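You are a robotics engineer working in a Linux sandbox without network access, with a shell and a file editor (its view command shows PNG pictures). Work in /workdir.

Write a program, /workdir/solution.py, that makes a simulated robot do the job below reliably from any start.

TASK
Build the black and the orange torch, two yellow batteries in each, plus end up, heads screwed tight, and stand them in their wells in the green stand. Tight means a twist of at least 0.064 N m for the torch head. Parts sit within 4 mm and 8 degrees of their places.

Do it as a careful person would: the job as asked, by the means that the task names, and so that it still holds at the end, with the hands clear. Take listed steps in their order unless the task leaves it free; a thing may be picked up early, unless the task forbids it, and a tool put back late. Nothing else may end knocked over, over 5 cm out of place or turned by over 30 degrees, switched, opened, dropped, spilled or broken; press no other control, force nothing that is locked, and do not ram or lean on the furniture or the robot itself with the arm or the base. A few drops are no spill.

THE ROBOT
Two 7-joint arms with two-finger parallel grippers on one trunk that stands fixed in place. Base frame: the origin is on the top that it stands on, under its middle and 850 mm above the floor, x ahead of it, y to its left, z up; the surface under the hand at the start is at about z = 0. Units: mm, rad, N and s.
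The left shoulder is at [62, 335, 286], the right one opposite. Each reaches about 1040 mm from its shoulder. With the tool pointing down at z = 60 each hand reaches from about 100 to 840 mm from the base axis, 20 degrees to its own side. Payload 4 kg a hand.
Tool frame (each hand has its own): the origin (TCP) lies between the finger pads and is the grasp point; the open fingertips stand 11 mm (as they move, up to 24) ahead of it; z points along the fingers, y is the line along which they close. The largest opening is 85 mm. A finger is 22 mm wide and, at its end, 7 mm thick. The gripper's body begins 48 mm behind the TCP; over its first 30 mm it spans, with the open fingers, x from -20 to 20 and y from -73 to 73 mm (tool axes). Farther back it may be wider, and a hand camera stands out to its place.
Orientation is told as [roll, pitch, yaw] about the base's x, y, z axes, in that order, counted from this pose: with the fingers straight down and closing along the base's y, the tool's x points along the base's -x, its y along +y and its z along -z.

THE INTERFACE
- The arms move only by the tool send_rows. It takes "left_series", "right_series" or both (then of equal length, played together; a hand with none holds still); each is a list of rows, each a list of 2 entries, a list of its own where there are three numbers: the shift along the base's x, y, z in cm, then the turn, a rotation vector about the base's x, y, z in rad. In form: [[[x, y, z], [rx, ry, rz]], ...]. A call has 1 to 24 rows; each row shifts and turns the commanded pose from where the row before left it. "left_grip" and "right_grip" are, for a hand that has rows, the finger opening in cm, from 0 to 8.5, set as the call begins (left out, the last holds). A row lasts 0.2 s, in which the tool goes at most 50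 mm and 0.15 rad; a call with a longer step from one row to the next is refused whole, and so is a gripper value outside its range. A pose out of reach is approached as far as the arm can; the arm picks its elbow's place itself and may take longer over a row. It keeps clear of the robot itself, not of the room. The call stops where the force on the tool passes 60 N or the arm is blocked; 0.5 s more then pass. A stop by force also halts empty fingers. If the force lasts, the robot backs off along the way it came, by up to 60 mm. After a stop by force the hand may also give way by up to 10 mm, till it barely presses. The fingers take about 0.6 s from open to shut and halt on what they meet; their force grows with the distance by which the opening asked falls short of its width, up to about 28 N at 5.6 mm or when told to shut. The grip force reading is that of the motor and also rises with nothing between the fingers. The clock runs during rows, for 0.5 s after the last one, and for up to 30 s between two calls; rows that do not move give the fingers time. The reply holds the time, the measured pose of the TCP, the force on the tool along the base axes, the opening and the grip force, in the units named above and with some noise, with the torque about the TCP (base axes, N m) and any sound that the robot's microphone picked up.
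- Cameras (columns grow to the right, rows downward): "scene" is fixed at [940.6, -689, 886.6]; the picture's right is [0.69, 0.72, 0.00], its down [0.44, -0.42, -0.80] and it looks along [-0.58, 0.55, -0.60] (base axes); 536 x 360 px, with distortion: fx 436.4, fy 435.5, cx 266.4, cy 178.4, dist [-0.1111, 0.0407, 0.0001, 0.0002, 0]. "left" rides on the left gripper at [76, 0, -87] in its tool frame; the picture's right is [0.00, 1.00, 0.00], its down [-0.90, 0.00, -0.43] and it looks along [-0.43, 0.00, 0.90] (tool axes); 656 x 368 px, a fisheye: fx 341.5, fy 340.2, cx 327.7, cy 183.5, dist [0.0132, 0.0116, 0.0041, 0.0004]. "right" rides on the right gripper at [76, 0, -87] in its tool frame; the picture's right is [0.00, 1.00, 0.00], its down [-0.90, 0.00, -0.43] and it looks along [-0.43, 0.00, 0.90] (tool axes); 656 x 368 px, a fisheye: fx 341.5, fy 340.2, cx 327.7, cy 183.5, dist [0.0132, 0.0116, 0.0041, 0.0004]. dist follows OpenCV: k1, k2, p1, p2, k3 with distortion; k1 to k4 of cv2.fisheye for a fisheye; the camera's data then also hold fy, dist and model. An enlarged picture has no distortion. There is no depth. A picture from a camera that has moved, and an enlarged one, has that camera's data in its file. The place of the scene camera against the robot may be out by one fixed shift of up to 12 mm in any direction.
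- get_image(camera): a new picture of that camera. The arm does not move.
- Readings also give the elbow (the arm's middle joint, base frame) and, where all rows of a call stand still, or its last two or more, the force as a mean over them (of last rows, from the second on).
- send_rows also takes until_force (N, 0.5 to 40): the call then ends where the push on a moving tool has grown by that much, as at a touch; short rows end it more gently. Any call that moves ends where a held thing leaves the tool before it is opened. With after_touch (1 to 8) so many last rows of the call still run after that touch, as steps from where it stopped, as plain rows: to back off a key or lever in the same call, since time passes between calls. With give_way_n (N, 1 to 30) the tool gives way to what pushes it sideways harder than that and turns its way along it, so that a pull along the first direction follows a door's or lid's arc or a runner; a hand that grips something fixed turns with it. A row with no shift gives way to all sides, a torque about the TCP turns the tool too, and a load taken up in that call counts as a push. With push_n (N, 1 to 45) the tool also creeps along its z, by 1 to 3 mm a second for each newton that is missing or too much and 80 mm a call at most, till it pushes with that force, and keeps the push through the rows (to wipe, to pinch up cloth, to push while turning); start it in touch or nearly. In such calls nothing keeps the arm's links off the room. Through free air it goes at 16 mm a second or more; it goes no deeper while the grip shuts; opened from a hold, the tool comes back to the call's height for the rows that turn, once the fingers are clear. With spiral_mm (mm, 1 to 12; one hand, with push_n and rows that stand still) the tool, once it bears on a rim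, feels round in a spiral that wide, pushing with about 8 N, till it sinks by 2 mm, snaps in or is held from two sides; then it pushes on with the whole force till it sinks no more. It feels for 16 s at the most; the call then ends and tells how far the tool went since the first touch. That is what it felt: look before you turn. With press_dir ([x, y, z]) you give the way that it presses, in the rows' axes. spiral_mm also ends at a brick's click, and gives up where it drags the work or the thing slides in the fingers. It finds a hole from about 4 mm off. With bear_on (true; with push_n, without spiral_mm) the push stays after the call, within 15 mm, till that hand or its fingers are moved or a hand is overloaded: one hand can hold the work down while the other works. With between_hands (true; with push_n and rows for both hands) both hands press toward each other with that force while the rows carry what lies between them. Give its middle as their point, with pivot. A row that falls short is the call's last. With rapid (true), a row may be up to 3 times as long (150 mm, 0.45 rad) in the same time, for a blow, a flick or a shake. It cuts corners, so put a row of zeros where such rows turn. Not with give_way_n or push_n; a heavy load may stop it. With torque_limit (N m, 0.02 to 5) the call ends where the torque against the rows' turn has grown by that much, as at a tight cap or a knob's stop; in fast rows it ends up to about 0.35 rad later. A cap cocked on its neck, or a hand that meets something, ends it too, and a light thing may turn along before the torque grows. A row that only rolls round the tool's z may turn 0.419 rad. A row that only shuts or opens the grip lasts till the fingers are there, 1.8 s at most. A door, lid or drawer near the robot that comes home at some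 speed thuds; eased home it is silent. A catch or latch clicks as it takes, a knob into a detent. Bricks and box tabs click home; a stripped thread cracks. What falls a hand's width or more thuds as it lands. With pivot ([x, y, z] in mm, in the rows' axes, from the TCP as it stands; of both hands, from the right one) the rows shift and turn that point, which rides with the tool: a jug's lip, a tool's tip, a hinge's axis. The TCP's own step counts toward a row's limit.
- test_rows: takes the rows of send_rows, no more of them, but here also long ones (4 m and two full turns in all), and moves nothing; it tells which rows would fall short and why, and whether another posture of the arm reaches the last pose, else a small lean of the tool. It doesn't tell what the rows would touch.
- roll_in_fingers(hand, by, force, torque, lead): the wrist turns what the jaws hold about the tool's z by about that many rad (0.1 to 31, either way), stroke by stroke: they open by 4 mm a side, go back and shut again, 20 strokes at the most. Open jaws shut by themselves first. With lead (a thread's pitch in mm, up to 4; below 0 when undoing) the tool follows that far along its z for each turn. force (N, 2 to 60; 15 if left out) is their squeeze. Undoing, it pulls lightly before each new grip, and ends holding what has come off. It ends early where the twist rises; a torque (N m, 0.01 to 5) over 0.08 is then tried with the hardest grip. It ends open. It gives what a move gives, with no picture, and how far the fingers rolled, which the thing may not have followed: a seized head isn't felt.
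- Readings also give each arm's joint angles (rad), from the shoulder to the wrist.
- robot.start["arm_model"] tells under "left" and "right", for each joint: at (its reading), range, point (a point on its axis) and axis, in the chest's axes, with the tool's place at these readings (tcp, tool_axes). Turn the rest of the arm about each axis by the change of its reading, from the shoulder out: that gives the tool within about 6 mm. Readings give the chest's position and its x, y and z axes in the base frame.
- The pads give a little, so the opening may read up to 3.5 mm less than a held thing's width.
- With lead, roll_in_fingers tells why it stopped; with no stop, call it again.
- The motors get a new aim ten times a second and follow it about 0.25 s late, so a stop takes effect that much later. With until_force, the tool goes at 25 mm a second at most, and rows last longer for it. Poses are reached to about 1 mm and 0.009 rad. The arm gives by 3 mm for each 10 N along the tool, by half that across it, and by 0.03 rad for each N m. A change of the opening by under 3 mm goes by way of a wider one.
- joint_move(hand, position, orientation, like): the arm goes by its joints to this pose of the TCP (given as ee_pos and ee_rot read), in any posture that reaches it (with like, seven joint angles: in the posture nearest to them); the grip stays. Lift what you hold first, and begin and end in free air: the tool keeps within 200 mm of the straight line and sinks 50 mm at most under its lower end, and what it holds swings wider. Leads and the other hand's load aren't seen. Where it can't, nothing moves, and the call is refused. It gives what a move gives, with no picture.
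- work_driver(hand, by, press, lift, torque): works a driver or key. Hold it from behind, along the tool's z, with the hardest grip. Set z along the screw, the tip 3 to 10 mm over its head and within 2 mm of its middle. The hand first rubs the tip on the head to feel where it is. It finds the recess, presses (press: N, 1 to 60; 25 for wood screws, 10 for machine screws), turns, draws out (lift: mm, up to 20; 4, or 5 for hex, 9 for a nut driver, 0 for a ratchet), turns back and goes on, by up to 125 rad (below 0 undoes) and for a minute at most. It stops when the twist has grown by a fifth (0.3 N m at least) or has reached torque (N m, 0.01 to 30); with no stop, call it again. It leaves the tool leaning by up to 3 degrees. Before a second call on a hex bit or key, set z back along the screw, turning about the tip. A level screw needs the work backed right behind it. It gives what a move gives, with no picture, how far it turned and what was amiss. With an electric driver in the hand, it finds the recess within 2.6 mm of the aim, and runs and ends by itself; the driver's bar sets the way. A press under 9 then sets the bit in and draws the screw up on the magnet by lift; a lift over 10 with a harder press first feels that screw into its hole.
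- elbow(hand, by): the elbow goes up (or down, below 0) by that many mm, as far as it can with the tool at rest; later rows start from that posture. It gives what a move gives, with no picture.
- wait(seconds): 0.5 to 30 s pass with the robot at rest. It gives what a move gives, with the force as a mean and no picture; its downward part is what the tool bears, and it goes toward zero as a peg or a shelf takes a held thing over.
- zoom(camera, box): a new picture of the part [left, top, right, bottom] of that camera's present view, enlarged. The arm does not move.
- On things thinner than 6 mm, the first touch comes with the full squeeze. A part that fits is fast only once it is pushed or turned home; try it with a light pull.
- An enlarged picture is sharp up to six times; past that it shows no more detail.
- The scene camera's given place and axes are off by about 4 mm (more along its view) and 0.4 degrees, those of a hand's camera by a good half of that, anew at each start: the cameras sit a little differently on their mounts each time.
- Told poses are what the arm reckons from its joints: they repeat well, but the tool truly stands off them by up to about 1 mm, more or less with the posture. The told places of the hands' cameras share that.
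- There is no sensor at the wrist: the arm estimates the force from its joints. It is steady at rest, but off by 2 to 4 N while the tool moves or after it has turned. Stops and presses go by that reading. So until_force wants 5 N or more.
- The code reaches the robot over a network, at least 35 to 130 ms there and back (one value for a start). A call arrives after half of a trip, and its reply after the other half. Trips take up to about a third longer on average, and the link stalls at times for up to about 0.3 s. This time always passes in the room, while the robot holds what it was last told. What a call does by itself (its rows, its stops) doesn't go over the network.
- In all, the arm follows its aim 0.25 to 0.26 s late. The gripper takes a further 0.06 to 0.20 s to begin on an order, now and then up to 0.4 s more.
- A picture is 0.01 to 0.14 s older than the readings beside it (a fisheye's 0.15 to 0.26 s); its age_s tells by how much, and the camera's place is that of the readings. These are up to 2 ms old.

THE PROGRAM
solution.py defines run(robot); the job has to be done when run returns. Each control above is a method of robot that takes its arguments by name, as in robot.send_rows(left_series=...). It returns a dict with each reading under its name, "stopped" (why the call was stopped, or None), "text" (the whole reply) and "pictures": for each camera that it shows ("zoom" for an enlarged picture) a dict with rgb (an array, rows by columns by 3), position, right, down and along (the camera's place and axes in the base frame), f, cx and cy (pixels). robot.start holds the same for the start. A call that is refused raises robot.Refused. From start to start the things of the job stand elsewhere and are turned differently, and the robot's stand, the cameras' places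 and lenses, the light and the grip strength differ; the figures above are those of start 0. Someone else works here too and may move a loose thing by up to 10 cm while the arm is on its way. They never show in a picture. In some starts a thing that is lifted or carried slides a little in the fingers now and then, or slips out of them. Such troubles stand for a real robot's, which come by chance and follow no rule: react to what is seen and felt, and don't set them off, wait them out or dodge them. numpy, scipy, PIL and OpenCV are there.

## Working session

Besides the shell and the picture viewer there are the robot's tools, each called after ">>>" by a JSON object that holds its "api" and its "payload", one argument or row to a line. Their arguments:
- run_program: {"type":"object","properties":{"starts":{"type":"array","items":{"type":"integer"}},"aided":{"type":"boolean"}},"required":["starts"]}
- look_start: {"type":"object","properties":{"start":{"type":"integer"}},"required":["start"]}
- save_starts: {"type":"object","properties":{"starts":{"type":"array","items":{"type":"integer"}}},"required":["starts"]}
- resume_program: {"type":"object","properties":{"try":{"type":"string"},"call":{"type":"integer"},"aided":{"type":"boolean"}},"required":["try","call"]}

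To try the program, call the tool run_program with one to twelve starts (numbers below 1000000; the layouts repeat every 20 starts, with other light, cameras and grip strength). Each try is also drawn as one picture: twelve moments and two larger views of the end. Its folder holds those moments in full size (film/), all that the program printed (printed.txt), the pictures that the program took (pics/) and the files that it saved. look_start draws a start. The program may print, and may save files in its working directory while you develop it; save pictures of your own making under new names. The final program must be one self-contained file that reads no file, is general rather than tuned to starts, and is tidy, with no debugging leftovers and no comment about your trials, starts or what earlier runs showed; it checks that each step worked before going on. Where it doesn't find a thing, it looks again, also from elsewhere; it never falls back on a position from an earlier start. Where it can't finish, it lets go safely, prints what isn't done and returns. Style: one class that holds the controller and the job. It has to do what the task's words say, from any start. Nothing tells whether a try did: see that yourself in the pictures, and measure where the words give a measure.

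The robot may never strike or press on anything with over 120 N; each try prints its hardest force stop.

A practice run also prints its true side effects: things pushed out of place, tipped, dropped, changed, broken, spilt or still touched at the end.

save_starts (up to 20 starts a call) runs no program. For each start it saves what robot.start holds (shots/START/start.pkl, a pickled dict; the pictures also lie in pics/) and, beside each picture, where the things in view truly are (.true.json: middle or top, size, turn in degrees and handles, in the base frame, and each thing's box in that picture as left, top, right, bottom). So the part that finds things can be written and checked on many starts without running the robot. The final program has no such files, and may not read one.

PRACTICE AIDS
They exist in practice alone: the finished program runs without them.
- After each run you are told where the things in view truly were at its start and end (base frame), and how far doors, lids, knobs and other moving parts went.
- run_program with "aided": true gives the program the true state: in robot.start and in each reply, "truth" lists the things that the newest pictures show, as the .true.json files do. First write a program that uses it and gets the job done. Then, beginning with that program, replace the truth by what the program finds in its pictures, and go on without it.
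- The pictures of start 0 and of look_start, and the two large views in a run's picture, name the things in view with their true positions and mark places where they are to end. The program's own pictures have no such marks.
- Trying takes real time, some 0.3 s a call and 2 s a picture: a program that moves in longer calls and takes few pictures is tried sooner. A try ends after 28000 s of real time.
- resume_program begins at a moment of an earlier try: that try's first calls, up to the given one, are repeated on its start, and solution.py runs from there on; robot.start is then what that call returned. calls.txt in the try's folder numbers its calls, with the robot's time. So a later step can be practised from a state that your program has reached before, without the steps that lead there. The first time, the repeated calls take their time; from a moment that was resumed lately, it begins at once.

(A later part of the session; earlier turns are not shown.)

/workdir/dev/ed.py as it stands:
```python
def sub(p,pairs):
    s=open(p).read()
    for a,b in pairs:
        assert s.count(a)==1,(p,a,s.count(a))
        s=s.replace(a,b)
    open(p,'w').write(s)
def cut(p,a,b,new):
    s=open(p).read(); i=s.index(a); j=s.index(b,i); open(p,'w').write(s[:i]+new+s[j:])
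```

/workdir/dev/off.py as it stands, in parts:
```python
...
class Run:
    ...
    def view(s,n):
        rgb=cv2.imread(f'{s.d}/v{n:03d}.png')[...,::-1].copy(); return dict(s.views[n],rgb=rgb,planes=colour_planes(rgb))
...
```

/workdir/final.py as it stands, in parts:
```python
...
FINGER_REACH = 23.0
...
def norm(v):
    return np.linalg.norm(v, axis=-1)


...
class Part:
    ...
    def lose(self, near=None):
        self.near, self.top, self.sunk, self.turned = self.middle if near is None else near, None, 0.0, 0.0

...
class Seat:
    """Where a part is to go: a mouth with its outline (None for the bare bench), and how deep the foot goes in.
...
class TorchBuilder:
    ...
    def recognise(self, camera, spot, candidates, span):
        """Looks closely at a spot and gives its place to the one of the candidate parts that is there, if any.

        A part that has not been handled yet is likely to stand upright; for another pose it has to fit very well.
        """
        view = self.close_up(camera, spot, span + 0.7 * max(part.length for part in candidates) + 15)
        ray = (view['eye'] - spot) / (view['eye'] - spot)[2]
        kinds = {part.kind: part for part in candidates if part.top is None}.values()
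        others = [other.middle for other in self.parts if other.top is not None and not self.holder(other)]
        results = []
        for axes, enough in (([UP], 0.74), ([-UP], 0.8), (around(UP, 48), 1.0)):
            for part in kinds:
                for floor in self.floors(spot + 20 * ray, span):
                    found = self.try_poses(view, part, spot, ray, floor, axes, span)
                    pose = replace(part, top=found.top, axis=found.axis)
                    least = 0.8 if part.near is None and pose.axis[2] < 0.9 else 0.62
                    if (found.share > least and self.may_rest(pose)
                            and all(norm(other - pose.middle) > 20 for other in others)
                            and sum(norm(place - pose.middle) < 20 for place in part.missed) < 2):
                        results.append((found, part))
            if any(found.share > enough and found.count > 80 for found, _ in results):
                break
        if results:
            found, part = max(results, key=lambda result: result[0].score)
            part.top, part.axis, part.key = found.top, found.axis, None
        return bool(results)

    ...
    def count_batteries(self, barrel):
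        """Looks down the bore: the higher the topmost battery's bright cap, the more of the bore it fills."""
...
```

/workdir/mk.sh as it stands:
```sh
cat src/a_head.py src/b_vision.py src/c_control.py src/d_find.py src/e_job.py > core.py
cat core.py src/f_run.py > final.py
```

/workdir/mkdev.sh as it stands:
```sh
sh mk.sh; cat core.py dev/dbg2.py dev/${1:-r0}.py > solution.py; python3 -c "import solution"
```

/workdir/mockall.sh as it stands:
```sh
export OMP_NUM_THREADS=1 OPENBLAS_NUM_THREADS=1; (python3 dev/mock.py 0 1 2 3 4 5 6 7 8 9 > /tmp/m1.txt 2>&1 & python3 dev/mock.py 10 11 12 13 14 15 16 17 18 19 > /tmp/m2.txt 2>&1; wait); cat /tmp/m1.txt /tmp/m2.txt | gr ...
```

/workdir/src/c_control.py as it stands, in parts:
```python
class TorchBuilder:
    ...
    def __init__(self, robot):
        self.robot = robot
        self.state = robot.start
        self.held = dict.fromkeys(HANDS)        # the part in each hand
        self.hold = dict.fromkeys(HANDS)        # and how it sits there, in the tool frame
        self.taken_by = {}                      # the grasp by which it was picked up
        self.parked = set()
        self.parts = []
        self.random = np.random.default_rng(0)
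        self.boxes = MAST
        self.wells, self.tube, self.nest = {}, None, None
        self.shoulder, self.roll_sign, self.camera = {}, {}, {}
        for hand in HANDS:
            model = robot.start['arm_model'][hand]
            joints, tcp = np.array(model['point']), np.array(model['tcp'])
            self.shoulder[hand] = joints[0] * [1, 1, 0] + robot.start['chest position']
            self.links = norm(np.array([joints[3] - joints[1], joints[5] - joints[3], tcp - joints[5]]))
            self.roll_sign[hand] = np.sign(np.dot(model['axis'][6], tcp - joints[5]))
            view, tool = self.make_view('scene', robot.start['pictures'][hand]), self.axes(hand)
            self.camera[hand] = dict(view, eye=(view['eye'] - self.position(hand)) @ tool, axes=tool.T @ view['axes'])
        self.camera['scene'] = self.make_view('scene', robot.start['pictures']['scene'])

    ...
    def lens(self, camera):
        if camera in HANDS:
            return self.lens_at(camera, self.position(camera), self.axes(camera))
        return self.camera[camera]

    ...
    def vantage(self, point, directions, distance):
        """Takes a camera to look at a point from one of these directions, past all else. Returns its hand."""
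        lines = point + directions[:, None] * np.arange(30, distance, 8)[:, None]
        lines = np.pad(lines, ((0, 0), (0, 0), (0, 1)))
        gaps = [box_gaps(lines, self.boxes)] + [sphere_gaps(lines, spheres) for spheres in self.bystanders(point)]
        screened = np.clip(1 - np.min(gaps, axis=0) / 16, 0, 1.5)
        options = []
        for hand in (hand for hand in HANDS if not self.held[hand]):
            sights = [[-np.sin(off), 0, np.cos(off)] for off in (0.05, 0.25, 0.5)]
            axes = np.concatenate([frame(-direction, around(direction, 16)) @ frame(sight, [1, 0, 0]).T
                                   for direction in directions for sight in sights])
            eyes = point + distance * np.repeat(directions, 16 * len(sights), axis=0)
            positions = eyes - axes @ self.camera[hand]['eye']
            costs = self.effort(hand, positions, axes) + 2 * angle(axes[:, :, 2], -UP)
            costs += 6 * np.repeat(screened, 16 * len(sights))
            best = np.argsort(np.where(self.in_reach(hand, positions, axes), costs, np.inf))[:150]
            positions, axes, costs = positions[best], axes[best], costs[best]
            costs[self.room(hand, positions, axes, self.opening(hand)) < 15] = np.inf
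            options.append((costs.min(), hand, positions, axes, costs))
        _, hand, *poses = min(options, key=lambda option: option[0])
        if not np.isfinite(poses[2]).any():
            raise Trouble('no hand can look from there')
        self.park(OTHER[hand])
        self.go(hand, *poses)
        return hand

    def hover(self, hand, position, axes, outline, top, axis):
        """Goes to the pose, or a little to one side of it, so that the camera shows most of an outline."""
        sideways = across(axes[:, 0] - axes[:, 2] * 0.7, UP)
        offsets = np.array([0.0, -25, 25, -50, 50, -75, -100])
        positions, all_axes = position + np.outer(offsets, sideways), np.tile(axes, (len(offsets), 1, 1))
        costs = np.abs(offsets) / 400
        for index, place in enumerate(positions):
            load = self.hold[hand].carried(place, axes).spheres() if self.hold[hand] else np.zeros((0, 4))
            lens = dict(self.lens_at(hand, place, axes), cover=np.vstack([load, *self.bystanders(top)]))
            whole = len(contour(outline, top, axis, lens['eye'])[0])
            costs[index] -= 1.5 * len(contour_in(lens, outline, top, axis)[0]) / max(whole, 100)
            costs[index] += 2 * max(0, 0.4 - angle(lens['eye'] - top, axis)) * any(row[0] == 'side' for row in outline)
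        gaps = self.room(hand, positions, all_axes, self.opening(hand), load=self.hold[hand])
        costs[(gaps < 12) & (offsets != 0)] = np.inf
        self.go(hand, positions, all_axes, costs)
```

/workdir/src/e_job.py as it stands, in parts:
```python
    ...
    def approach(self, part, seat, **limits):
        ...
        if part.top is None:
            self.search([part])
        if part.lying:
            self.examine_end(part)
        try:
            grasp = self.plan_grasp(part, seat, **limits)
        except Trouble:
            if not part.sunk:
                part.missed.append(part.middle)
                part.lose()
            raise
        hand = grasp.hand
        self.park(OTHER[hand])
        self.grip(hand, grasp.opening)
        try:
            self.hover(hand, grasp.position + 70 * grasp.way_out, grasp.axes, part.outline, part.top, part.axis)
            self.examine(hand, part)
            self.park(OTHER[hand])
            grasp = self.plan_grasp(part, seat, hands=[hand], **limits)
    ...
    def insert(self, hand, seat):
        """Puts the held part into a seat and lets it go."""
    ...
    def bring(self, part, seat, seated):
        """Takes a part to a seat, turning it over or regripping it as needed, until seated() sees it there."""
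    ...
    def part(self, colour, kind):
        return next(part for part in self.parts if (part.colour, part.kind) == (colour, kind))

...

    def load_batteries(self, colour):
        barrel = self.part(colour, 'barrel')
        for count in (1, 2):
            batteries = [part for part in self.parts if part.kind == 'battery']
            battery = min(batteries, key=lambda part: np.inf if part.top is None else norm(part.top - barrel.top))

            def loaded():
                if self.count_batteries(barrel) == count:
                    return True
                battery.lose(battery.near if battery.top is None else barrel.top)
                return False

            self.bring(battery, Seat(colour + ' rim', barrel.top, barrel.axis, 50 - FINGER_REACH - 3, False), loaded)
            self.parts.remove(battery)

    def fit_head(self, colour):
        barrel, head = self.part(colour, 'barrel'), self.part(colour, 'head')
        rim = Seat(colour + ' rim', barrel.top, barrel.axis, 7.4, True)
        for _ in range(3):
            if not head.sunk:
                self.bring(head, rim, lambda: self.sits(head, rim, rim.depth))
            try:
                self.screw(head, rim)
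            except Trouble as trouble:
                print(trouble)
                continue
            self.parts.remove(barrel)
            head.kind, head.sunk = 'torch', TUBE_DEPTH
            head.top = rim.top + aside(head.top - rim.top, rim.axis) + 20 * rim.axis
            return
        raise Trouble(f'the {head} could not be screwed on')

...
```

```bash
cd /workdir && sh mockall.sh | cut -c1-150 && export OMP_NUM_THREADS=1 && (timeout 500 python3 dev/mock2.py battery,head,barrel,torch 0 30 | tail -12 | cut -c1-200); sh mkdev.sh
```

```text
      1 0 (0, 0) sim 425 calls 196 cpu 4 10 ybat:l-0 ybat:l15 bhea:l-165 bhea:r-0 btor:r15 obar:r15 ybat:r15 ybat:l-0 ohea:l-0 otor:l-15
      1 1 (50, -100) sim 417 calls 192 cpu 4 10 ybat:l15 ybat:l-0 bhea:l-165 bhea:r-0 btor:r-0 obar:r-0 ybat:r15 ybat:l-0 ohea:l-0 otor:r-0
      1 2 (50, -150) sim 421 calls 194 cpu 5 10 ybat:l-0 ybat:l-0 bhea:l-165 bhea:r0 btor:r-0 obar:r-0 ybat:r15 ybat:l-15 ohea:l-0 otor:r-0
      1 3 (0, 0) sim 405 calls 186 cpu 4 10 ybat:l15 ybat:l15 bhea:l-165 bhea:r-0 btor:r15 obar:r-15 ybat:r15 ybat:r30 ohea:r15 otor:r15
      1 4 (50, -50) sim 407 calls 188 cpu 4 10 ybat:l15 ybat:l-0 bhea:l-165 bhea:r0 btor:r15 obar:r15 ybat:r15 ybat:r15 ohea:r15 otor:r-15
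      1 5 (0, 0) sim 414 calls 190 cpu 5 10 ybat:l15 ybat:l-0 bhea:l-165 bhea:r0 btor:r15 obar:l-0 ybat:l-0 ybat:l-15 ohea:l15 otor:l15
      1 6 (0, 0) sim 410 calls 189 cpu 4 10 ybat:l-0 ybat:l-0 bhea:l-165 bhea:r0 btor:r15 obar:r-15 ybat:r15 ybat:r30 ohea:r15 otor:r15
      1 7 (50, -100) sim 398 calls 185 cpu 4 10 ybat:l15 ybat:l-0 bhea:l-165 bhea:r-0 btor:r-0 obar:r45 ybat:r15 ybat:r15 ohea:r15 otor:r-0
      1 8 (0, 0) sim 408 calls 189 cpu 5 10 ybat:r-15 ybat:r-15 bhea:r-165 bhea:l0 btor:l-0 obar:l-0 ybat:l15 ybat:l15 ohea:l-0 otor:l-15
      1 9 (0, 100) sim 414 calls 191 cpu 4 10 ybat:l15 ybat:l-0 bhea:r-165 bhea:l0 btor:l-0 obar:l-0 ybat:l30 ybat:l-0 ohea:l15 otor:l-0
      1 10 (50, 50) sim 421 calls 194 cpu 5 10 ybat:l-0 ybat:r15 bhea:r-165 bhea:l0 btor:l0 obar:l-0 ybat:l15 ybat:l-0 ohea:l-0 otor:l15
      1 11 (0, 0) sim 408 calls 188 cpu 4 10 ybat:l15 ybat:l15 bhea:l-165 bhea:r0 btor:r15 obar:r15 ybat:r-15 ybat:r15 ohea:r15 otor:r15
      1 12 (50, -50) sim 428 calls 196 cpu 4 10 ybat:l-0 ybat:l15 bhea:l-165 bhea:r0 btor:r15 obar:r15 ybat:r15 ybat:l-0 ohea:l-0 otor:l30
      1 13 (50, -50) sim 422 calls 196 cpu 4 10 ybat:r15 ybat:r15 bhea:r-165 bhea:l-0 btor:l-15 obar:l-0 ybat:l-0 ybat:l-0 ohea:l-0 otor:l30
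      1 14 (0, -50) sim 407 calls 189 cpu 4 10 ybat:l15 ybat:l-0 bhea:l-165 bhea:r0 btor:r-0 obar:r-15 ybat:l-0 ybat:l-0 ohea:l-0 otor:l-15
      1 15 (50, 0) sim 401 calls 186 cpu 4 10 ybat:l-0 ybat:l-0 bhea:r-165 bhea:l0 btor:l0 obar:l-0 ybat:l-0 ybat:l15 ohea:l-0 otor:l-15
      1 16 (50, -100) sim 419 calls 192 cpu 4 10 ybat:l-0 ybat:l-0 bhea:l-165 bhea:r-0 btor:r0 obar:r15 ybat:r15 ybat:l-0 ohea:l-0 otor:r-0
      1 17 (50, -100) sim 410 calls 188 cpu 5 10 ybat:l15 ybat:l-0 bhea:l-165 bhea:r0 btor:r0 obar:r-0 ybat:r15 ybat:r15 ohea:l-0 otor:r-0
      1 18 (50, -50) sim 415 calls 193 cpu 5 10 ybat:l-0 ybat:l-0 bhea:l-165 bhea:r0 btor:r15 obar:r-15 ybat:r15 ybat:l-0 ohea:l-0 otor:l30
      1 19 (0, 0) sim 410 calls 188 cpu 5 10 ybat:l-0 ybat:l-0 bhea:l-165 bhea:r-0 btor:r15 obar:r30 ybat:r15 ybat:r30 ohea:r15 otor:r15
battery [('ok 60', 6), ('ok -60', 5), ('ok -45', 4), ('ok 90', 4), ('ok 135 0', 4), ('ok -90 0', 3), ('ok -75', 2), ('ok 75', 2)]
head [('ok 60', 11), ('ok 105 0', 4), ('ok 90', 4), ('ok -60', 3), ('ok 45', 1), ('ok -90 (lay ends) 90 0', 1), ('ok -90 (lay ends) 90', 1), ('ok 135 0', 1), ('ok 90 0', 1), ('ok -90 0', 1), ('ok 75',
barrel [('ok 90 (down) 0', 4), ('ok 60 (down) 0', 3), ('ok -60', 3), ('ok 120 0', 2), ('ok 90 (down) 15', 2), ('ok 135 0', 2), ('ok 90 0', 2), ('ok -45 (down) 0', 1), ('ok 75 (down) 45', 1), ('ok -75 
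torch [('ok 135 0', 6), ('ok -90 0', 6), ('ok 120 0', 3), ('ok -45', 3), ('ok 60', 3), ('ok 90 0', 3), ('ok -60', 2), ('ok 75', 1), ('ok -150 0', 1), ('ok -90 0 (down) 0', 1), ('ok -90 (down) 15', 1)]
```

```bash
cd /workdir && python3 - <<'E'
import sys; sys.path.insert(0,'dev')
from ed import *
sub('src/c_control.py',[("""        self.parts = []
""","""        self.parts = []
        self.vain_eyes = []                     # camera places from which a close look did not show its part
"""),("""            costs += 6 * np.repeat(screened, 16 * len(sights))
""","""            costs += 6 * np.repeat(screened, 16 * len(sights))
            costs += sum(3 * (norm(eyes - eye) < 100) for eye in self.vain_eyes)
"""),("""            costs[index] -= 1.5 *""","""            costs[index] += sum(norm(lens['eye'] - eye) < 20 for eye in self.vain_eyes)
            costs[index] -= 1.5 *""")])
sub('src/d_find.py',[("""            part.missed.append(part.middle)
            part.lose()
""","""            self.vain_eyes.append(view['eye'])
            part.missed.append(part.middle)
            part.lose()
"""),("for place in part.missed) < 2)","for place in part.missed) < 3)")])
cut('src/e_job.py',"    def load_batteries(self, colour):","    def fit_head(","""    def load_batteries(self, colour):
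        \"\"\"Loads the nearest two batteries. One that is lost or hemmed in is left till the others are used.\"\"\"
        barrel, count = self.part(colour, 'barrel'), 0
        while count < 2:
            batteries = [part for part in self.parts if part.kind == 'battery']
            battery = min(batteries, key=lambda part: np.inf if part.top is None else norm(part.top - barrel.top))

            def loaded():
                if self.count_batteries(barrel) == count + 1:
                    return True
                battery.lose(battery.near if battery.top is None else barrel.top)
                return False

            rim = Seat(colour + ' rim', barrel.top, barrel.axis, battery.length - FINGER_REACH - 3, False)
            try:
                self.bring(battery, rim, loaded)
            except Missing:
                if all(part.top is None for part in batteries):
                    raise
                battery.missed.clear()
            else:
                self.parts.remove(battery)
                count += 1

""")
E
sh mk.sh; sh mockall.sh | cut -c1-60 | paste - - ; sh mkdev.sh; awk 'length>120' final.py
```

```text
      1 0 (0, 0) sim 425 calls 196 cpu 4 10 ybat:l-0 ybat:l1	      1 1 (50, -100) sim 417 calls 192 cpu 4 10 ybat:l15 yba
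      1 2 (50, -150) sim 421 calls 194 cpu 5 10 ybat:l-0 yba	      1 3 (0, 0) sim 405 calls 186 cpu 4 10 ybat:l15 ybat:l1
      1 4 (50, -50) sim 407 calls 188 cpu 4 10 ybat:l15 ybat	      1 5 (0, 0) sim 414 calls 190 cpu 5 10 ybat:l15 ybat:l-
      1 6 (0, 0) sim 410 calls 189 cpu 5 10 ybat:l-0 ybat:l-	      1 7 (50, -100) sim 398 calls 185 cpu 5 10 ybat:l15 yba
      1 8 (0, 0) sim 408 calls 189 cpu 5 10 ybat:r-15 ybat:r	      1 9 (0, 100) sim 414 calls 191 cpu 5 10 ybat:l15 ybat:
      1 10 (50, 50) sim 421 calls 194 cpu 5 10 ybat:l-0 ybat	      1 11 (0, 0) sim 408 calls 188 cpu 4 10 ybat:l15 ybat:l
      1 12 (50, -50) sim 428 calls 196 cpu 4 10 ybat:l-0 yba	      1 13 (50, -50) sim 422 calls 196 cpu 4 10 ybat:r15 yba
      1 14 (0, -50) sim 407 calls 189 cpu 5 10 ybat:l15 ybat	      1 15 (50, 0) sim 401 calls 186 cpu 4 10 ybat:l-0 ybat:
      1 16 (50, -100) sim 419 calls 192 cpu 4 10 ybat:l-0 yb	      1 17 (50, -100) sim 410 calls 188 cpu 5 10 ybat:l15 yb
      1 18 (50, -50) sim 415 calls 193 cpu 5 10 ybat:l-0 yba	      1 19 (0, 0) sim 410 calls 188 cpu 5 10 ybat:l-0 ybat:l
```

>>> {"api": "run_program", "payload": {
  "starts": [116,117,118,119,120,121,122,123,124,125,126,127]
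}}

```text
start 116: the program ran to its end; ended at 537 s after 330 calls; force stops 0; side effects: none; picture: runs/026_start116/film.png
truly, at the start (base frame, mm): torch barrel middle [388.0, 170.0, 162.0], turned -81.0 degrees; long life battery middle [263.0, -22.0, 25.0], turned 120.0 degrees; long life battery middle [314.0, -154.0, 25.0], turned 152.0 degrees; torch barrel middle [162.0, 92.0, 61.0], turned 134.0 degrees; long life battery middle [129.0, -193.0, 25.0], turned 150.0 degrees; long life battery middle [168.0, -23.0, 25.0], turned 95.0 degrees; torch head middle [373.0, 77.0, 51.0], turned -90.0 degrees; torch head middle [245.0, -145.0, 15.0], turned -81.0 degrees; inspection lamp switch middle [525.0, -198.0, 441.0], turned to -18.0 degrees (shut -18.0, open 18.0); black torch switch middle [370.0, 165.0, 181.0], slid to -0.0 (shut 0.0, open 7.0); optical fibre middle [422.0, 174.0, 97.0]; optical fibre middle [359.0, 209.0, 106.0]; sprung fixture plate middle [374.0, 145.0, 57.0], slid to -0.0 (shut 0.0, open 4.0); rechargeable battery middle [295.0, -344.0, 29.0], turned -90.0 degrees; alkaline battery middle [347.0, -346.0, 29.0], turned -40.0 degrees; limit switch roller lever middle [343.0, 15.0, 26.0], turned to -0.0 degrees (shut 0.0, open 9.0)
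truly, at the end (base frame, mm): torch barrel middle [444.0, -283.0, 67.0], turned -135.0 degrees; long life battery middle [444.0, -284.0, 47.0], turned 67.0 degrees; long life battery middle [445.0, -367.0, 47.0], turned 77.0 degrees; torch barrel middle [446.0, -366.0, 67.0], turned -150.0 degrees; long life battery middle [445.0, -284.0, 97.0], turned 82.0 degrees; torch head middle [445.0, -283.0, 133.0], turned 155.0 degrees; torch head middle [446.0, -367.0, 133.0], turned -119.0 degrees; tester contact slider middle [280.0, -577.0, 40.0], slid to 30.0 (shut 0.0, open 30.0); battery test button middle [242.0, -570.0, 26.0], slid to -0.0 (shut 0.0, open 3.0); battery tester middle [267.0, -535.0, 24.0], turned -90.0 degrees; blackened torch bulb middle [415.0, -550.0, 19.0], turned -90.0 degrees; torch head middle [550.0, -538.0, 135.0], turned -87.0 degrees; torch bulb middle [415.0, -510.0, 19.0], turned -90.0 degrees; rechargeable battery middle [295.0, -401.0, 29.0], turned -65.0 degrees; bulb rack middle [415.0, -530.0, 8.0], turned -90.0 degrees; alkaline battery middle [243.0, -399.0, 29.0], turned -115.0 degrees
truly, parts that move: inspection lamp switch turns from -18 (shut) to 18 (open) degrees: -18 at the start, -18 to -18 on the way, -18 at the end; black torch switch slides from 0 (shut) to 7 (open) mm: -0 at the start, -0 to -0 on the way, -0 at the end; sprung fixture plate slides from 0 (shut) to 4 (open) mm: -0 at the start, -0 to 0.4 on the way, -0 at the end; limit switch roller lever turns from 0 (shut) to 9 (open) degrees: -0 at the start, -0 to 0.4 on the way, -0 at the end; orange torch switch slides from 0 (shut) to 7 (open) mm: 0 at the start, 0 to 0 on the way, -0 at the end; blue torch switch slides from 0 (shut) to 7 (open) mm: 0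 at the start, 0 to 0 on the way, 0 at the end; red torch switch slides from 0 (shut) to 7 (open) mm: 0 at the start, 0 to 0 on the way, 0 at the end; tester contact slider slides from 0 (shut) to 30 (open) mm: 30 at the start, 30 to 30 on the way, 30 at the end
#72 the left hand missed the yellow battery
#74 the yellow battery is not where it was
#329 Both torches are built and stand in their wells.

start 117: the program ran to its end; ended at 524 s after 320 calls; force stops 0; side effects: none; picture: runs/026_start117/film.png
truly, at the start (base frame, mm): torch barrel middle [388.0, 170.0, 162.0], turned -81.0 degrees; long life battery middle [168.0, 87.0, 25.0], turned 39.0 degrees; long life battery middle [249.0, -134.0, 25.0], turned -178.0 degrees; torch barrel middle [214.0, -53.0, 61.0], turned 52.0 degrees; long life battery middle [295.0, -174.0, 25.0], turned -2.0 degrees; long life battery middle [348.0, -142.0, 25.0], turned -109.0 degrees; torch head middle [373.0, 77.0, 51.0], turned -90.0 degrees; torch head middle [253.0, -247.0, 15.0], turned -59.0 degrees; inspection lamp switch middle [525.0, -198.0, 441.0], turned to -18.0 degrees (shut -18.0, open 18.0); black torch switch middle [370.0, 165.0, 181.0], slid to -0.0 (shut 0.0, open 7.0); torch head middle [550.0, -408.0, 135.0], turned -82.0 degrees; alkaline battery middle [347.0, -346.0, 29.0], turned -40.0 degrees; optical fibre middle [422.0, 174.0, 97.0]; rechargeable battery middle [295.0, -344.0, 29.0], turned -90.0 degrees; torch head middle [550.0, -473.0, 135.0], turned -102.0 degrees; zinc carbon battery middle [347.0, -403.0, 29.0], turned -15.0 degrees
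truly, at the end (base frame, mm): torch barrel middle [444.0, -283.0, 67.0], turned -149.0 degrees; long life battery middle [444.0, -285.0, 47.0], turned 2.0 degrees; long life battery middle [445.0, -368.0, 47.0], turned 159.0 degrees; torch barrel middle [445.0, -366.0, 67.0], turned -151.0 degrees; long life battery middle [445.0, -368.0, 97.0], turned -42.0 degrees; long life battery middle [444.0, -285.0, 97.0], turned -148.0 degrees; torch head middle [444.0, -284.0, 133.0], turned 156.0 degrees; torch head middle [446.0, -367.0, 133.0], turned -80.0 degrees; tester contact slider middle [280.0, -577.0, 40.0], slid to 30.0 (shut 0.0, open 30.0); battery test button middle [242.0, -570.0, 26.0], slid to -0.0 (shut 0.0, open 3.0); battery tester middle [267.0, -535.0, 24.0], turned -90.0 degrees; acrylic post middle [145.0, 514.0, 39.0], turned -90.0 degrees; blackened torch bulb middle [415.0, -550.0, 19.0], turned -90.0 degrees; torch head middle [550.0, -538.0, 135.0], turned -87.0 degrees; torch bulb middle [415.0, -510.0, 19.0], turned -90.0 degrees; acrylic post middle [145.0, 466.0, 39.0], turned -90.0 degrees
truly, parts that move: inspection lamp switch turns from -18 (shut) to 18 (open) degrees: -18 at the start, -18 to -18 on the way, -18 at the end; black torch switch slides from 0 (shut) to 7 (open) mm: -0 at the start, -0 to -0 on the way, -0 at the end; orange torch switch slides from 0 (shut) to 7 (open) mm: 0 at the start, 0 to 0 on the way, -0 at the end; blue torch switch slides from 0 (shut) to 7 (open) mm: 0 at the start, 0 to 0 on the way, 0 at the end; red torch switch slides from 0 (shut) to 7 (open) mm: 0 at the start, 0 to 0 on the way, 0 at the end; tester contact slider slides from 0 (shut) to 30 (open) mm: 30 at the start, 30 to 30 on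 the way, 30 at the end; battery test button slides from 0 (shut) to 3 (open) mm: -0 at the start, -0 to -0 on the way, -0 at the end; sprung fixture plate slides from 0 (shut) to 4 (open) mm: -0 at the start, -0 to 0.5 on the way, -0 at the end
#318 Both torches are built and stand in their wells.

start 118: the program ran to its end; ended at 528 s after 326 calls; force stops 0; side effects: none; picture: runs/026_start118/film.png
truly, at the start (base frame, mm): torch barrel middle [388.0, 220.0, 162.0], turned -81.0 degrees; long life battery middle [99.0, -77.0, 25.0], turned -65.0 degrees; long life battery middle [500.0, 157.0, 25.0], turned 177.0 degrees; torch barrel middle [228.0, 23.0, 61.0], turned 74.0 degrees; long life battery middle [370.0, -139.0, 25.0], turned -167.0 degrees; long life battery middle [93.0, 25.0, 25.0], turned 1.0 degrees; torch head middle [373.0, 127.0, 51.0], turned -90.0 degrees; torch head middle [304.0, -125.0, 15.0], turned -69.0 degrees; black torch switch middle [370.0, 215.0, 181.0], slid to -0.0 (shut 0.0, open 7.0); inspection lamp switch middle [525.0, -148.0, 441.0], turned to -18.0 degrees (shut -18.0, open 18.0); optical fibre middle [422.0, 224.0, 97.0]; optical fibre middle [359.0, 259.0, 106.0]; sprung fixture plate middle [374.0, 195.0, 57.0], slid to -0.0 (shut 0.0, open 4.0); optical fibre middle [399.0, -2.0, 60.0]; limit switch roller lever middle [343.0, 65.0, 26.0], turned to -0.0 degrees (shut 0.0, open 9.0); banana plug middle [498.0, 109.0, 6.0], turned -62.0 degrees
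truly, at the end (base frame, mm): torch barrel middle [445.0, -234.0, 67.0], turned -135.0 degrees; long life battery middle [445.0, -318.0, 97.0], turned -46.0 degrees; long life battery middle [445.0, -235.0, 47.0], turned 117.0 degrees; torch barrel middle [445.0, -317.0, 67.0], turned -120.0 degrees; long life battery middle [445.0, -235.0, 97.0], turned 167.0 degrees; long life battery middle [445.0, -317.0, 47.0], turned -125.0 degrees; torch head middle [445.0, -234.0, 133.0], turned -39.0 degrees; torch head middle [445.0, -317.0, 133.0], turned -81.0 degrees; tester contact slider middle [280.0, -527.0, 40.0], slid to 30.0 (shut 0.0, open 30.0); battery test button middle [242.0, -520.0, 26.0], slid to -0.0 (shut 0.0, open 3.0); acrylic post middle [145.0, 564.0, 39.0], turned -90.0 degrees; battery tester middle [267.0, -485.0, 24.0], turned -90.0 degrees; acrylic post middle [145.0, 516.0, 39.0], turned -90.0 degrees; blackened torch bulb middle [415.0, -500.0, 19.0], turned -90.0 degrees; post holder middle [145.0, 540.0, 10.0], turned -90.0 degrees; torch head middle [550.0, -488.0, 135.0], turned -87.0 degrees
truly, parts that move: black torch switch slides from 0 (shut) to 7 (open) mm: -0 at the start, -0 to -0 on the way, -0 at the end; inspection lamp switch turns from -18 (shut) to 18 (open) degrees: -18 at the start, -18 to -18 on the way, -18 at the end; sprung fixture plate slides from 0 (shut) to 4 (open) mm: -0 at the start, -0 to -0 on the way, -0 at the end; limit switch roller lever turns from 0 (shut) to 9 (open) degrees: -0 at the start, -0 to -0 on the way, -0 at the end; orange torch switch slides from 0 (shut) to 7 (open) mm: 0 at the start, 0 to 0 on the way, -0 at the end; blue torch switch slides from 0 (shut) to 7 (open) mm: 0 at the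 start, 0 to 0 on the way, 0 at the end; red torch switch slides from 0 (shut) to 7 (open) mm: 0 at the start, 0 to 0 on the way, 0 at the end; tester contact slider slides from 0 (shut) to 30 (open) mm: 30 at the start, 30 to 30 on the way, 30 at the end
#322 Both torches are built and stand in their wells.

start 119: the program ran to its end; ended at 568 s after 329 calls; force stops 0; side effects: none; picture: runs/026_start119/film.png
truly, at the start (base frame, mm): torch barrel middle [338.0, 270.0, 162.0], turned -81.0 degrees; long life battery middle [46.0, -141.0, 25.0], turned 166.0 degrees; long life battery middle [209.0, -157.0, 25.0], turned -39.0 degrees; torch barrel middle [101.0, -95.0, 61.0], turned -89.0 degrees; long life battery middle [317.0, -116.0, 25.0], turned -147.0 degrees; long life battery middle [154.0, -40.0, 25.0], turned 92.0 degrees; torch head middle [323.0, 177.0, 51.0], turned -90.0 degrees; torch head middle [242.0, -56.0, 15.0], turned -57.0 degrees; black torch switch middle [320.0, 265.0, 181.0], slid to -0.0 (shut 0.0, open 7.0); optical fibre middle [372.0, 274.0, 97.0]; torch head middle [500.0, -308.0, 135.0], turned -82.0 degrees; optical fibre middle [309.0, 309.0, 106.0]; torch head middle [500.0, -373.0, 135.0], turned -102.0 degrees; sprung fixture plate middle [324.0, 245.0, 57.0], slid to -0.0 (shut 0.0, open 4.0); optical fibre middle [350.0, 48.0, 60.0]; blue torch switch middle [481.0, -310.0, 87.0], slid to 0.0 (shut 0.0, open 7.0)
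truly, at the end (base frame, mm): torch barrel middle [394.0, -183.0, 67.0], turned -148.0 degrees; long life battery middle [394.0, -267.0, 97.0], turned 170.0 degrees; long life battery middle [394.0, -267.0, 47.0], turned -42.0 degrees; torch barrel middle [394.0, -266.0, 67.0], turned -135.0 degrees; long life battery middle [394.0, -184.0, 97.0], turned -169.0 degrees; long life battery middle [394.0, -184.0, 47.0], turned 91.0 degrees; torch head middle [395.0, -184.0, 133.0], turned 171.0 degrees; torch head middle [394.0, -266.0, 133.0], turned -67.0 degrees; tester contact slider middle [230.0, -477.0, 40.0], slid to 30.0 (shut 0.0, open 30.0); torch head middle [500.0, -438.0, 135.0], turned -87.0 degrees; battery test button middle [192.0, -470.0, 26.0], slid to -0.0 (shut 0.0, open 3.0); blackened torch bulb middle [365.0, -450.0, 19.0], turned -90.0 degrees; acrylic post middle [95.0, 566.0, 39.0], turned -90.0 degrees; green torch switch middle [481.0, -439.0, 87.0], slid to 0.0 (shut 0.0, open 7.0); acrylic post middle [95.0, 614.0, 39.0], turned -90.0 degrees; battery tester middle [217.0, -435.0, 24.0], turned -90.0 degrees
truly, parts that move: black torch switch slides from 0 (shut) to 7 (open) mm: -0 at the start, -0 to -0 on the way, -0 at the end; sprung fixture plate slides from 0 (shut) to 4 (open) mm: -0 at the start, -0 to 0.2 on the way, -0 at the end; blue torch switch slides from 0 (shut) to 7 (open) mm: 0 at the start, 0 to 0 on the way, 0 at the end; limit switch roller lever turns from 0 (shut) to 9 (open) degrees: -0 at the start, -0 to -0 on the way, -0 at the end; orange torch switch slides from 0 (shut) to 7 (open) mm: 0 at the start, 0 to 0 on the way, -0 at the end; red torch switch slides from 0 (shut) to 7 (open) mm: 0 at the start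, 0 to 0 on the way, 0 at the end; tester contact slider slides from 0 (shut) to 30 (open) mm: 30 at the start, 30 to 30 on the way, 30 at the end; battery test button slides from 0 (shut) to 3 (open) mm: -0 at the start, -0 to -0 on the way, -0 at the end
#324 Both torches are built and stand in their wells.

start 120: the program ran to its end; ended at 579 s after 336 calls; force stops 0; side effects: none; picture: runs/026_start120/film.png
truly, at the start (base frame, mm): torch barrel middle [338.0, 270.0, 162.0], turned -81.0 degrees; long life battery middle [493.0, 229.0, 25.0], turned -31.0 degrees; long life battery middle [284.0, -174.0, 25.0], turned -2.0 degrees; torch barrel middle [287.0, -124.0, 61.0], turned -67.0 degrees; long life battery middle [71.0, -133.0, 25.0], turned 52.0 degrees; long life battery middle [157.0, 161.0, 25.0], turned 106.0 degrees; torch head middle [323.0, 177.0, 51.0], turned -90.0 degrees; torch head middle [207.0, -97.0, 15.0], turned -87.0 degrees; inspection lamp switch middle [475.0, -98.0, 441.0], turned to -18.0 degrees (shut -18.0, open 18.0); black torch switch middle [320.0, 265.0, 181.0], slid to -0.0 (shut 0.0, open 7.0); torch head middle [500.0, -308.0, 135.0], turned -82.0 degrees; torch head middle [500.0, -373.0, 135.0], turned -102.0 degrees; optical fibre middle [372.0, 274.0, 97.0]; optical fibre middle [309.0, 309.0, 106.0]; sprung fixture plate middle [324.0, 245.0, 57.0], slid to -0.0 (shut 0.0, open 4.0); torch head middle [500.0, -438.0, 135.0], turned -87.0 degrees
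truly, at the end (base frame, mm): torch barrel middle [395.0, -182.0, 67.0], turned -104.0 degrees; long life battery middle [396.0, -183.0, 47.0], turned -64.0 degrees; long life battery middle [395.0, -267.0, 47.0], turned 77.0 degrees; torch barrel middle [394.0, -267.0, 67.0], turned -135.0 degrees; long life battery middle [395.0, -268.0, 97.0], turned 66.0 degrees; long life battery middle [396.0, -183.0, 97.0], turned 131.0 degrees; torch head middle [396.0, -182.0, 133.0], turned -148.0 degrees; torch head middle [395.0, -267.0, 133.0], turned -97.0 degrees; tester contact slider middle [230.0, -477.0, 40.0], slid to 30.0 (shut 0.0, open 30.0); battery test button middle [192.0, -470.0, 26.0], slid to -0.0 (shut 0.0, open 3.0); torch head middle [500.0, -438.0, 135.0], turned -87.0 degrees; blackened torch bulb middle [365.0, -450.0, 19.0], turned -90.0 degrees; acrylic post middle [95.0, 566.0, 39.0], turned -90.0 degrees; acrylic post middle [95.0, 614.0, 39.0], turned -90.0 degrees; green torch switch middle [481.0, -439.0, 87.0], slid to 0.0 (shut 0.0, open 7.0); battery tester middle [217.0, -435.0, 24.0], turned -90.0 degrees
truly, parts that move: inspection lamp switch turns from -18 (shut) to 18 (open) degrees: -18 at the start, -18 to -18 on the way, -18 at the end; black torch switch slides from 0 (shut) to 7 (open) mm: -0 at the start, -0 to -0 on the way, -0 at the end; sprung fixture plate slides from 0 (shut) to 4 (open) mm: -0 at the start, -0 to 0.4 on the way, -0 at the end; limit switch roller lever turns from 0 (shut) to 9 (open) degrees: -0 at the start, -0 to 0.4 on the way, -0 at the end; orange torch switch slides from 0 (shut) to 7 (open) mm: 0 at the start, 0 to 0 on the way, -0 at the end; blue torch switch slides from 0 (shut) to 7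 (open) mm: 0 at the start, 0 to 0 on the way, 0 at the end; red torch switch slides from 0 (shut) to 7 (open) mm: 0 at the start, 0 to 0 on the way, 0 at the end; tester contact slider slides from 0 (shut) to 30 (open) mm: 30 at the start, 30 to 30 on the way, 30 at the end
#332 Both torches are built and stand in their wells.

start 121: the program ran to its end; ended at 522 s after 321 calls; force stops 0; side effects: none; picture: runs/026_start121/film.png
truly, at the start (base frame, mm): torch barrel middle [388.0, 170.0, 162.0], turned -81.0 degrees; long life battery middle [272.0, -200.0, 25.0], turned 123.0 degrees; long life battery middle [205.0, -276.0, 25.0], turned 170.0 degrees; torch barrel middle [188.0, -91.0, 61.0], turned 55.0 degrees; long life battery middle [261.0, 125.0, 25.0], turned -134.0 degrees; long life battery middle [217.0, -198.0, 25.0], turned -85.0 degrees; torch head middle [373.0, 77.0, 51.0], turned -90.0 degrees; torch head middle [330.0, -262.0, 15.0], turned -65.0 degrees; black torch switch middle [370.0, 165.0, 181.0], slid to -0.0 (shut 0.0, open 7.0); optical fibre middle [422.0, 174.0, 97.0]; torch head middle [550.0, -408.0, 135.0], turned -82.0 degrees; optical fibre middle [359.0, 209.0, 106.0]; sprung fixture plate middle [374.0, 145.0, 57.0], slid to -0.0 (shut 0.0, open 4.0); blue torch switch middle [531.0, -410.0, 87.0], slid to 0.0 (shut 0.0, open 7.0); torch head middle [550.0, -473.0, 135.0], turned -102.0 degrees; torch middle [549.0, -408.0, 69.0], turned -82.0 degrees
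truly, at the end (base frame, mm): torch barrel middle [445.0, -283.0, 67.0], turned -135.0 degrees; long life battery middle [446.0, -284.0, 97.0], turned 100.0 degrees; long life battery middle [444.0, -367.0, 97.0], turned 154.0 degrees; torch barrel middle [445.0, -366.0, 67.0], turned -151.0 degrees; long life battery middle [445.0, -284.0, 47.0], turned -131.0 degrees; long life battery middle [444.0, -367.0, 47.0], turned -63.0 degrees; torch head middle [445.0, -283.0, 133.0], turned 140.0 degrees; torch head middle [445.0, -366.0, 133.0], turned -99.0 degrees; tester contact slider middle [280.0, -577.0, 40.0], slid to 30.0 (shut 0.0, open 30.0); battery test button middle [242.0, -570.0, 26.0], slid to -0.0 (shut 0.0, open 3.0); battery tester middle [267.0, -535.0, 24.0], turned -90.0 degrees; acrylic post middle [145.0, 514.0, 39.0], turned -90.0 degrees; blackened torch bulb middle [415.0, -550.0, 19.0], turned -90.0 degrees; acrylic post middle [145.0, 466.0, 39.0], turned -90.0 degrees; torch head middle [550.0, -538.0, 135.0], turned -87.0 degrees; torch bulb middle [415.0, -510.0, 19.0], turned -90.0 degrees
truly, parts that move: black torch switch slides from 0 (shut) to 7 (open) mm: -0 at the start, -0 to -0 on the way, 0 at the end; sprung fixture plate slides from 0 (shut) to 4 (open) mm: -0 at the start, -0 to -0 on the way, -0 at the end; blue torch switch slides from 0 (shut) to 7 (open) mm: 0 at the start, 0 to 0 on the way, 0 at the end; orange torch switch slides from 0 (shut) to 7 (open) mm: 0 at the start, 0 to 0 on the way, -0 at the end; red torch switch slides from 0 (shut) to 7 (open) mm: 0 at the start, 0 to 0 on the way, 0 at the end; tester contact slider slides from 0 (shut) to 30 (open) mm: 30 at the start, 30 to 30 on the way, 30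 at the end; battery test button slides from 0 (shut) to 3 (open) mm: -0 at the start, -0 to -0 on the way, -0 at the end; limit switch roller lever turns from 0 (shut) to 9 (open) degrees: -0 at the start, -0 to -0 on the way, -0 at the end
#320 Both torches are built and stand in their wells.

start 122: the program ran to its end; ended at 561 s after 333 calls; force stops 0; side effects: none; picture: runs/026_start122/film.png
truly, at the start (base frame, mm): torch barrel middle [388.0, 120.0, 162.0], turned -81.0 degrees; long life battery middle [209.0, -205.0, 25.0], turned 78.0 degrees; long life battery middle [401.0, -267.0, 25.0], turned -93.0 degrees; torch barrel middle [228.0, -124.0, 61.0], turned 7.0 degrees; long life battery middle [29.0, -126.0, 25.0], turned 64.0 degrees; long life battery middle [285.0, 50.0, 25.0], turned 89.0 degrees; torch head middle [373.0, 27.0, 51.0], turned -90.0 degrees; torch head middle [273.0, -277.0, 15.0], turned -61.0 degrees; black torch switch middle [370.0, 115.0, 181.0], slid to -0.0 (shut 0.0, open 7.0); optical fibre middle [422.0, 124.0, 97.0]; optical fibre middle [358.0, 159.0, 106.0]; sprung fixture plate middle [374.0, 95.0, 57.0], slid to -0.0 (shut 0.0, open 4.0); torch head middle [550.0, -458.0, 135.0], turned -82.0 degrees; banana plug middle [498.0, 9.0, 6.0], turned -62.0 degrees; orange torch switch middle [231.0, -142.0, 79.0], slid to 0.0 (shut 0.0, open 7.0); alkaline battery middle [347.0, -396.0, 29.0], turned -40.0 degrees
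truly, at the end (base frame, mm): torch barrel middle [446.0, -333.0, 67.0], turned -135.0 degrees; long life battery middle [445.0, -334.0, 97.0], turned 50.0 degrees; long life battery middle [444.0, -418.0, 47.0], turned -145.0 degrees; torch barrel middle [445.0, -417.0, 67.0], turned -149.0 degrees; long life battery middle [444.0, -418.0, 97.0], turned 34.0 degrees; torch head middle [446.0, -333.0, 133.0], turned 156.0 degrees; torch head middle [445.0, -417.0, 133.0], turned -98.0 degrees; tester contact slider middle [280.0, -627.0, 40.0], slid to 30.0 (shut 0.0, open 30.0); battery test button middle [242.0, -620.0, 26.0], slid to -0.0 (shut 0.0, open 3.0); battery tester middle [267.0, -585.0, 24.0], turned -90.0 degrees; rechargeable battery middle [295.0, -451.0, 29.0], turned -65.0 degrees; alkaline battery middle [243.0, -449.0, 29.0], turned -115.0 degrees; zinc carbon battery middle [347.0, -453.0, 29.0], turned -15.0 degrees; blackened torch bulb middle [415.0, -600.0, 19.0], turned -90.0 degrees; torch bulb middle [415.0, -560.0, 19.0], turned -90.0 degrees; torch head middle [550.0, -588.0, 135.0], turned -87.0 degrees
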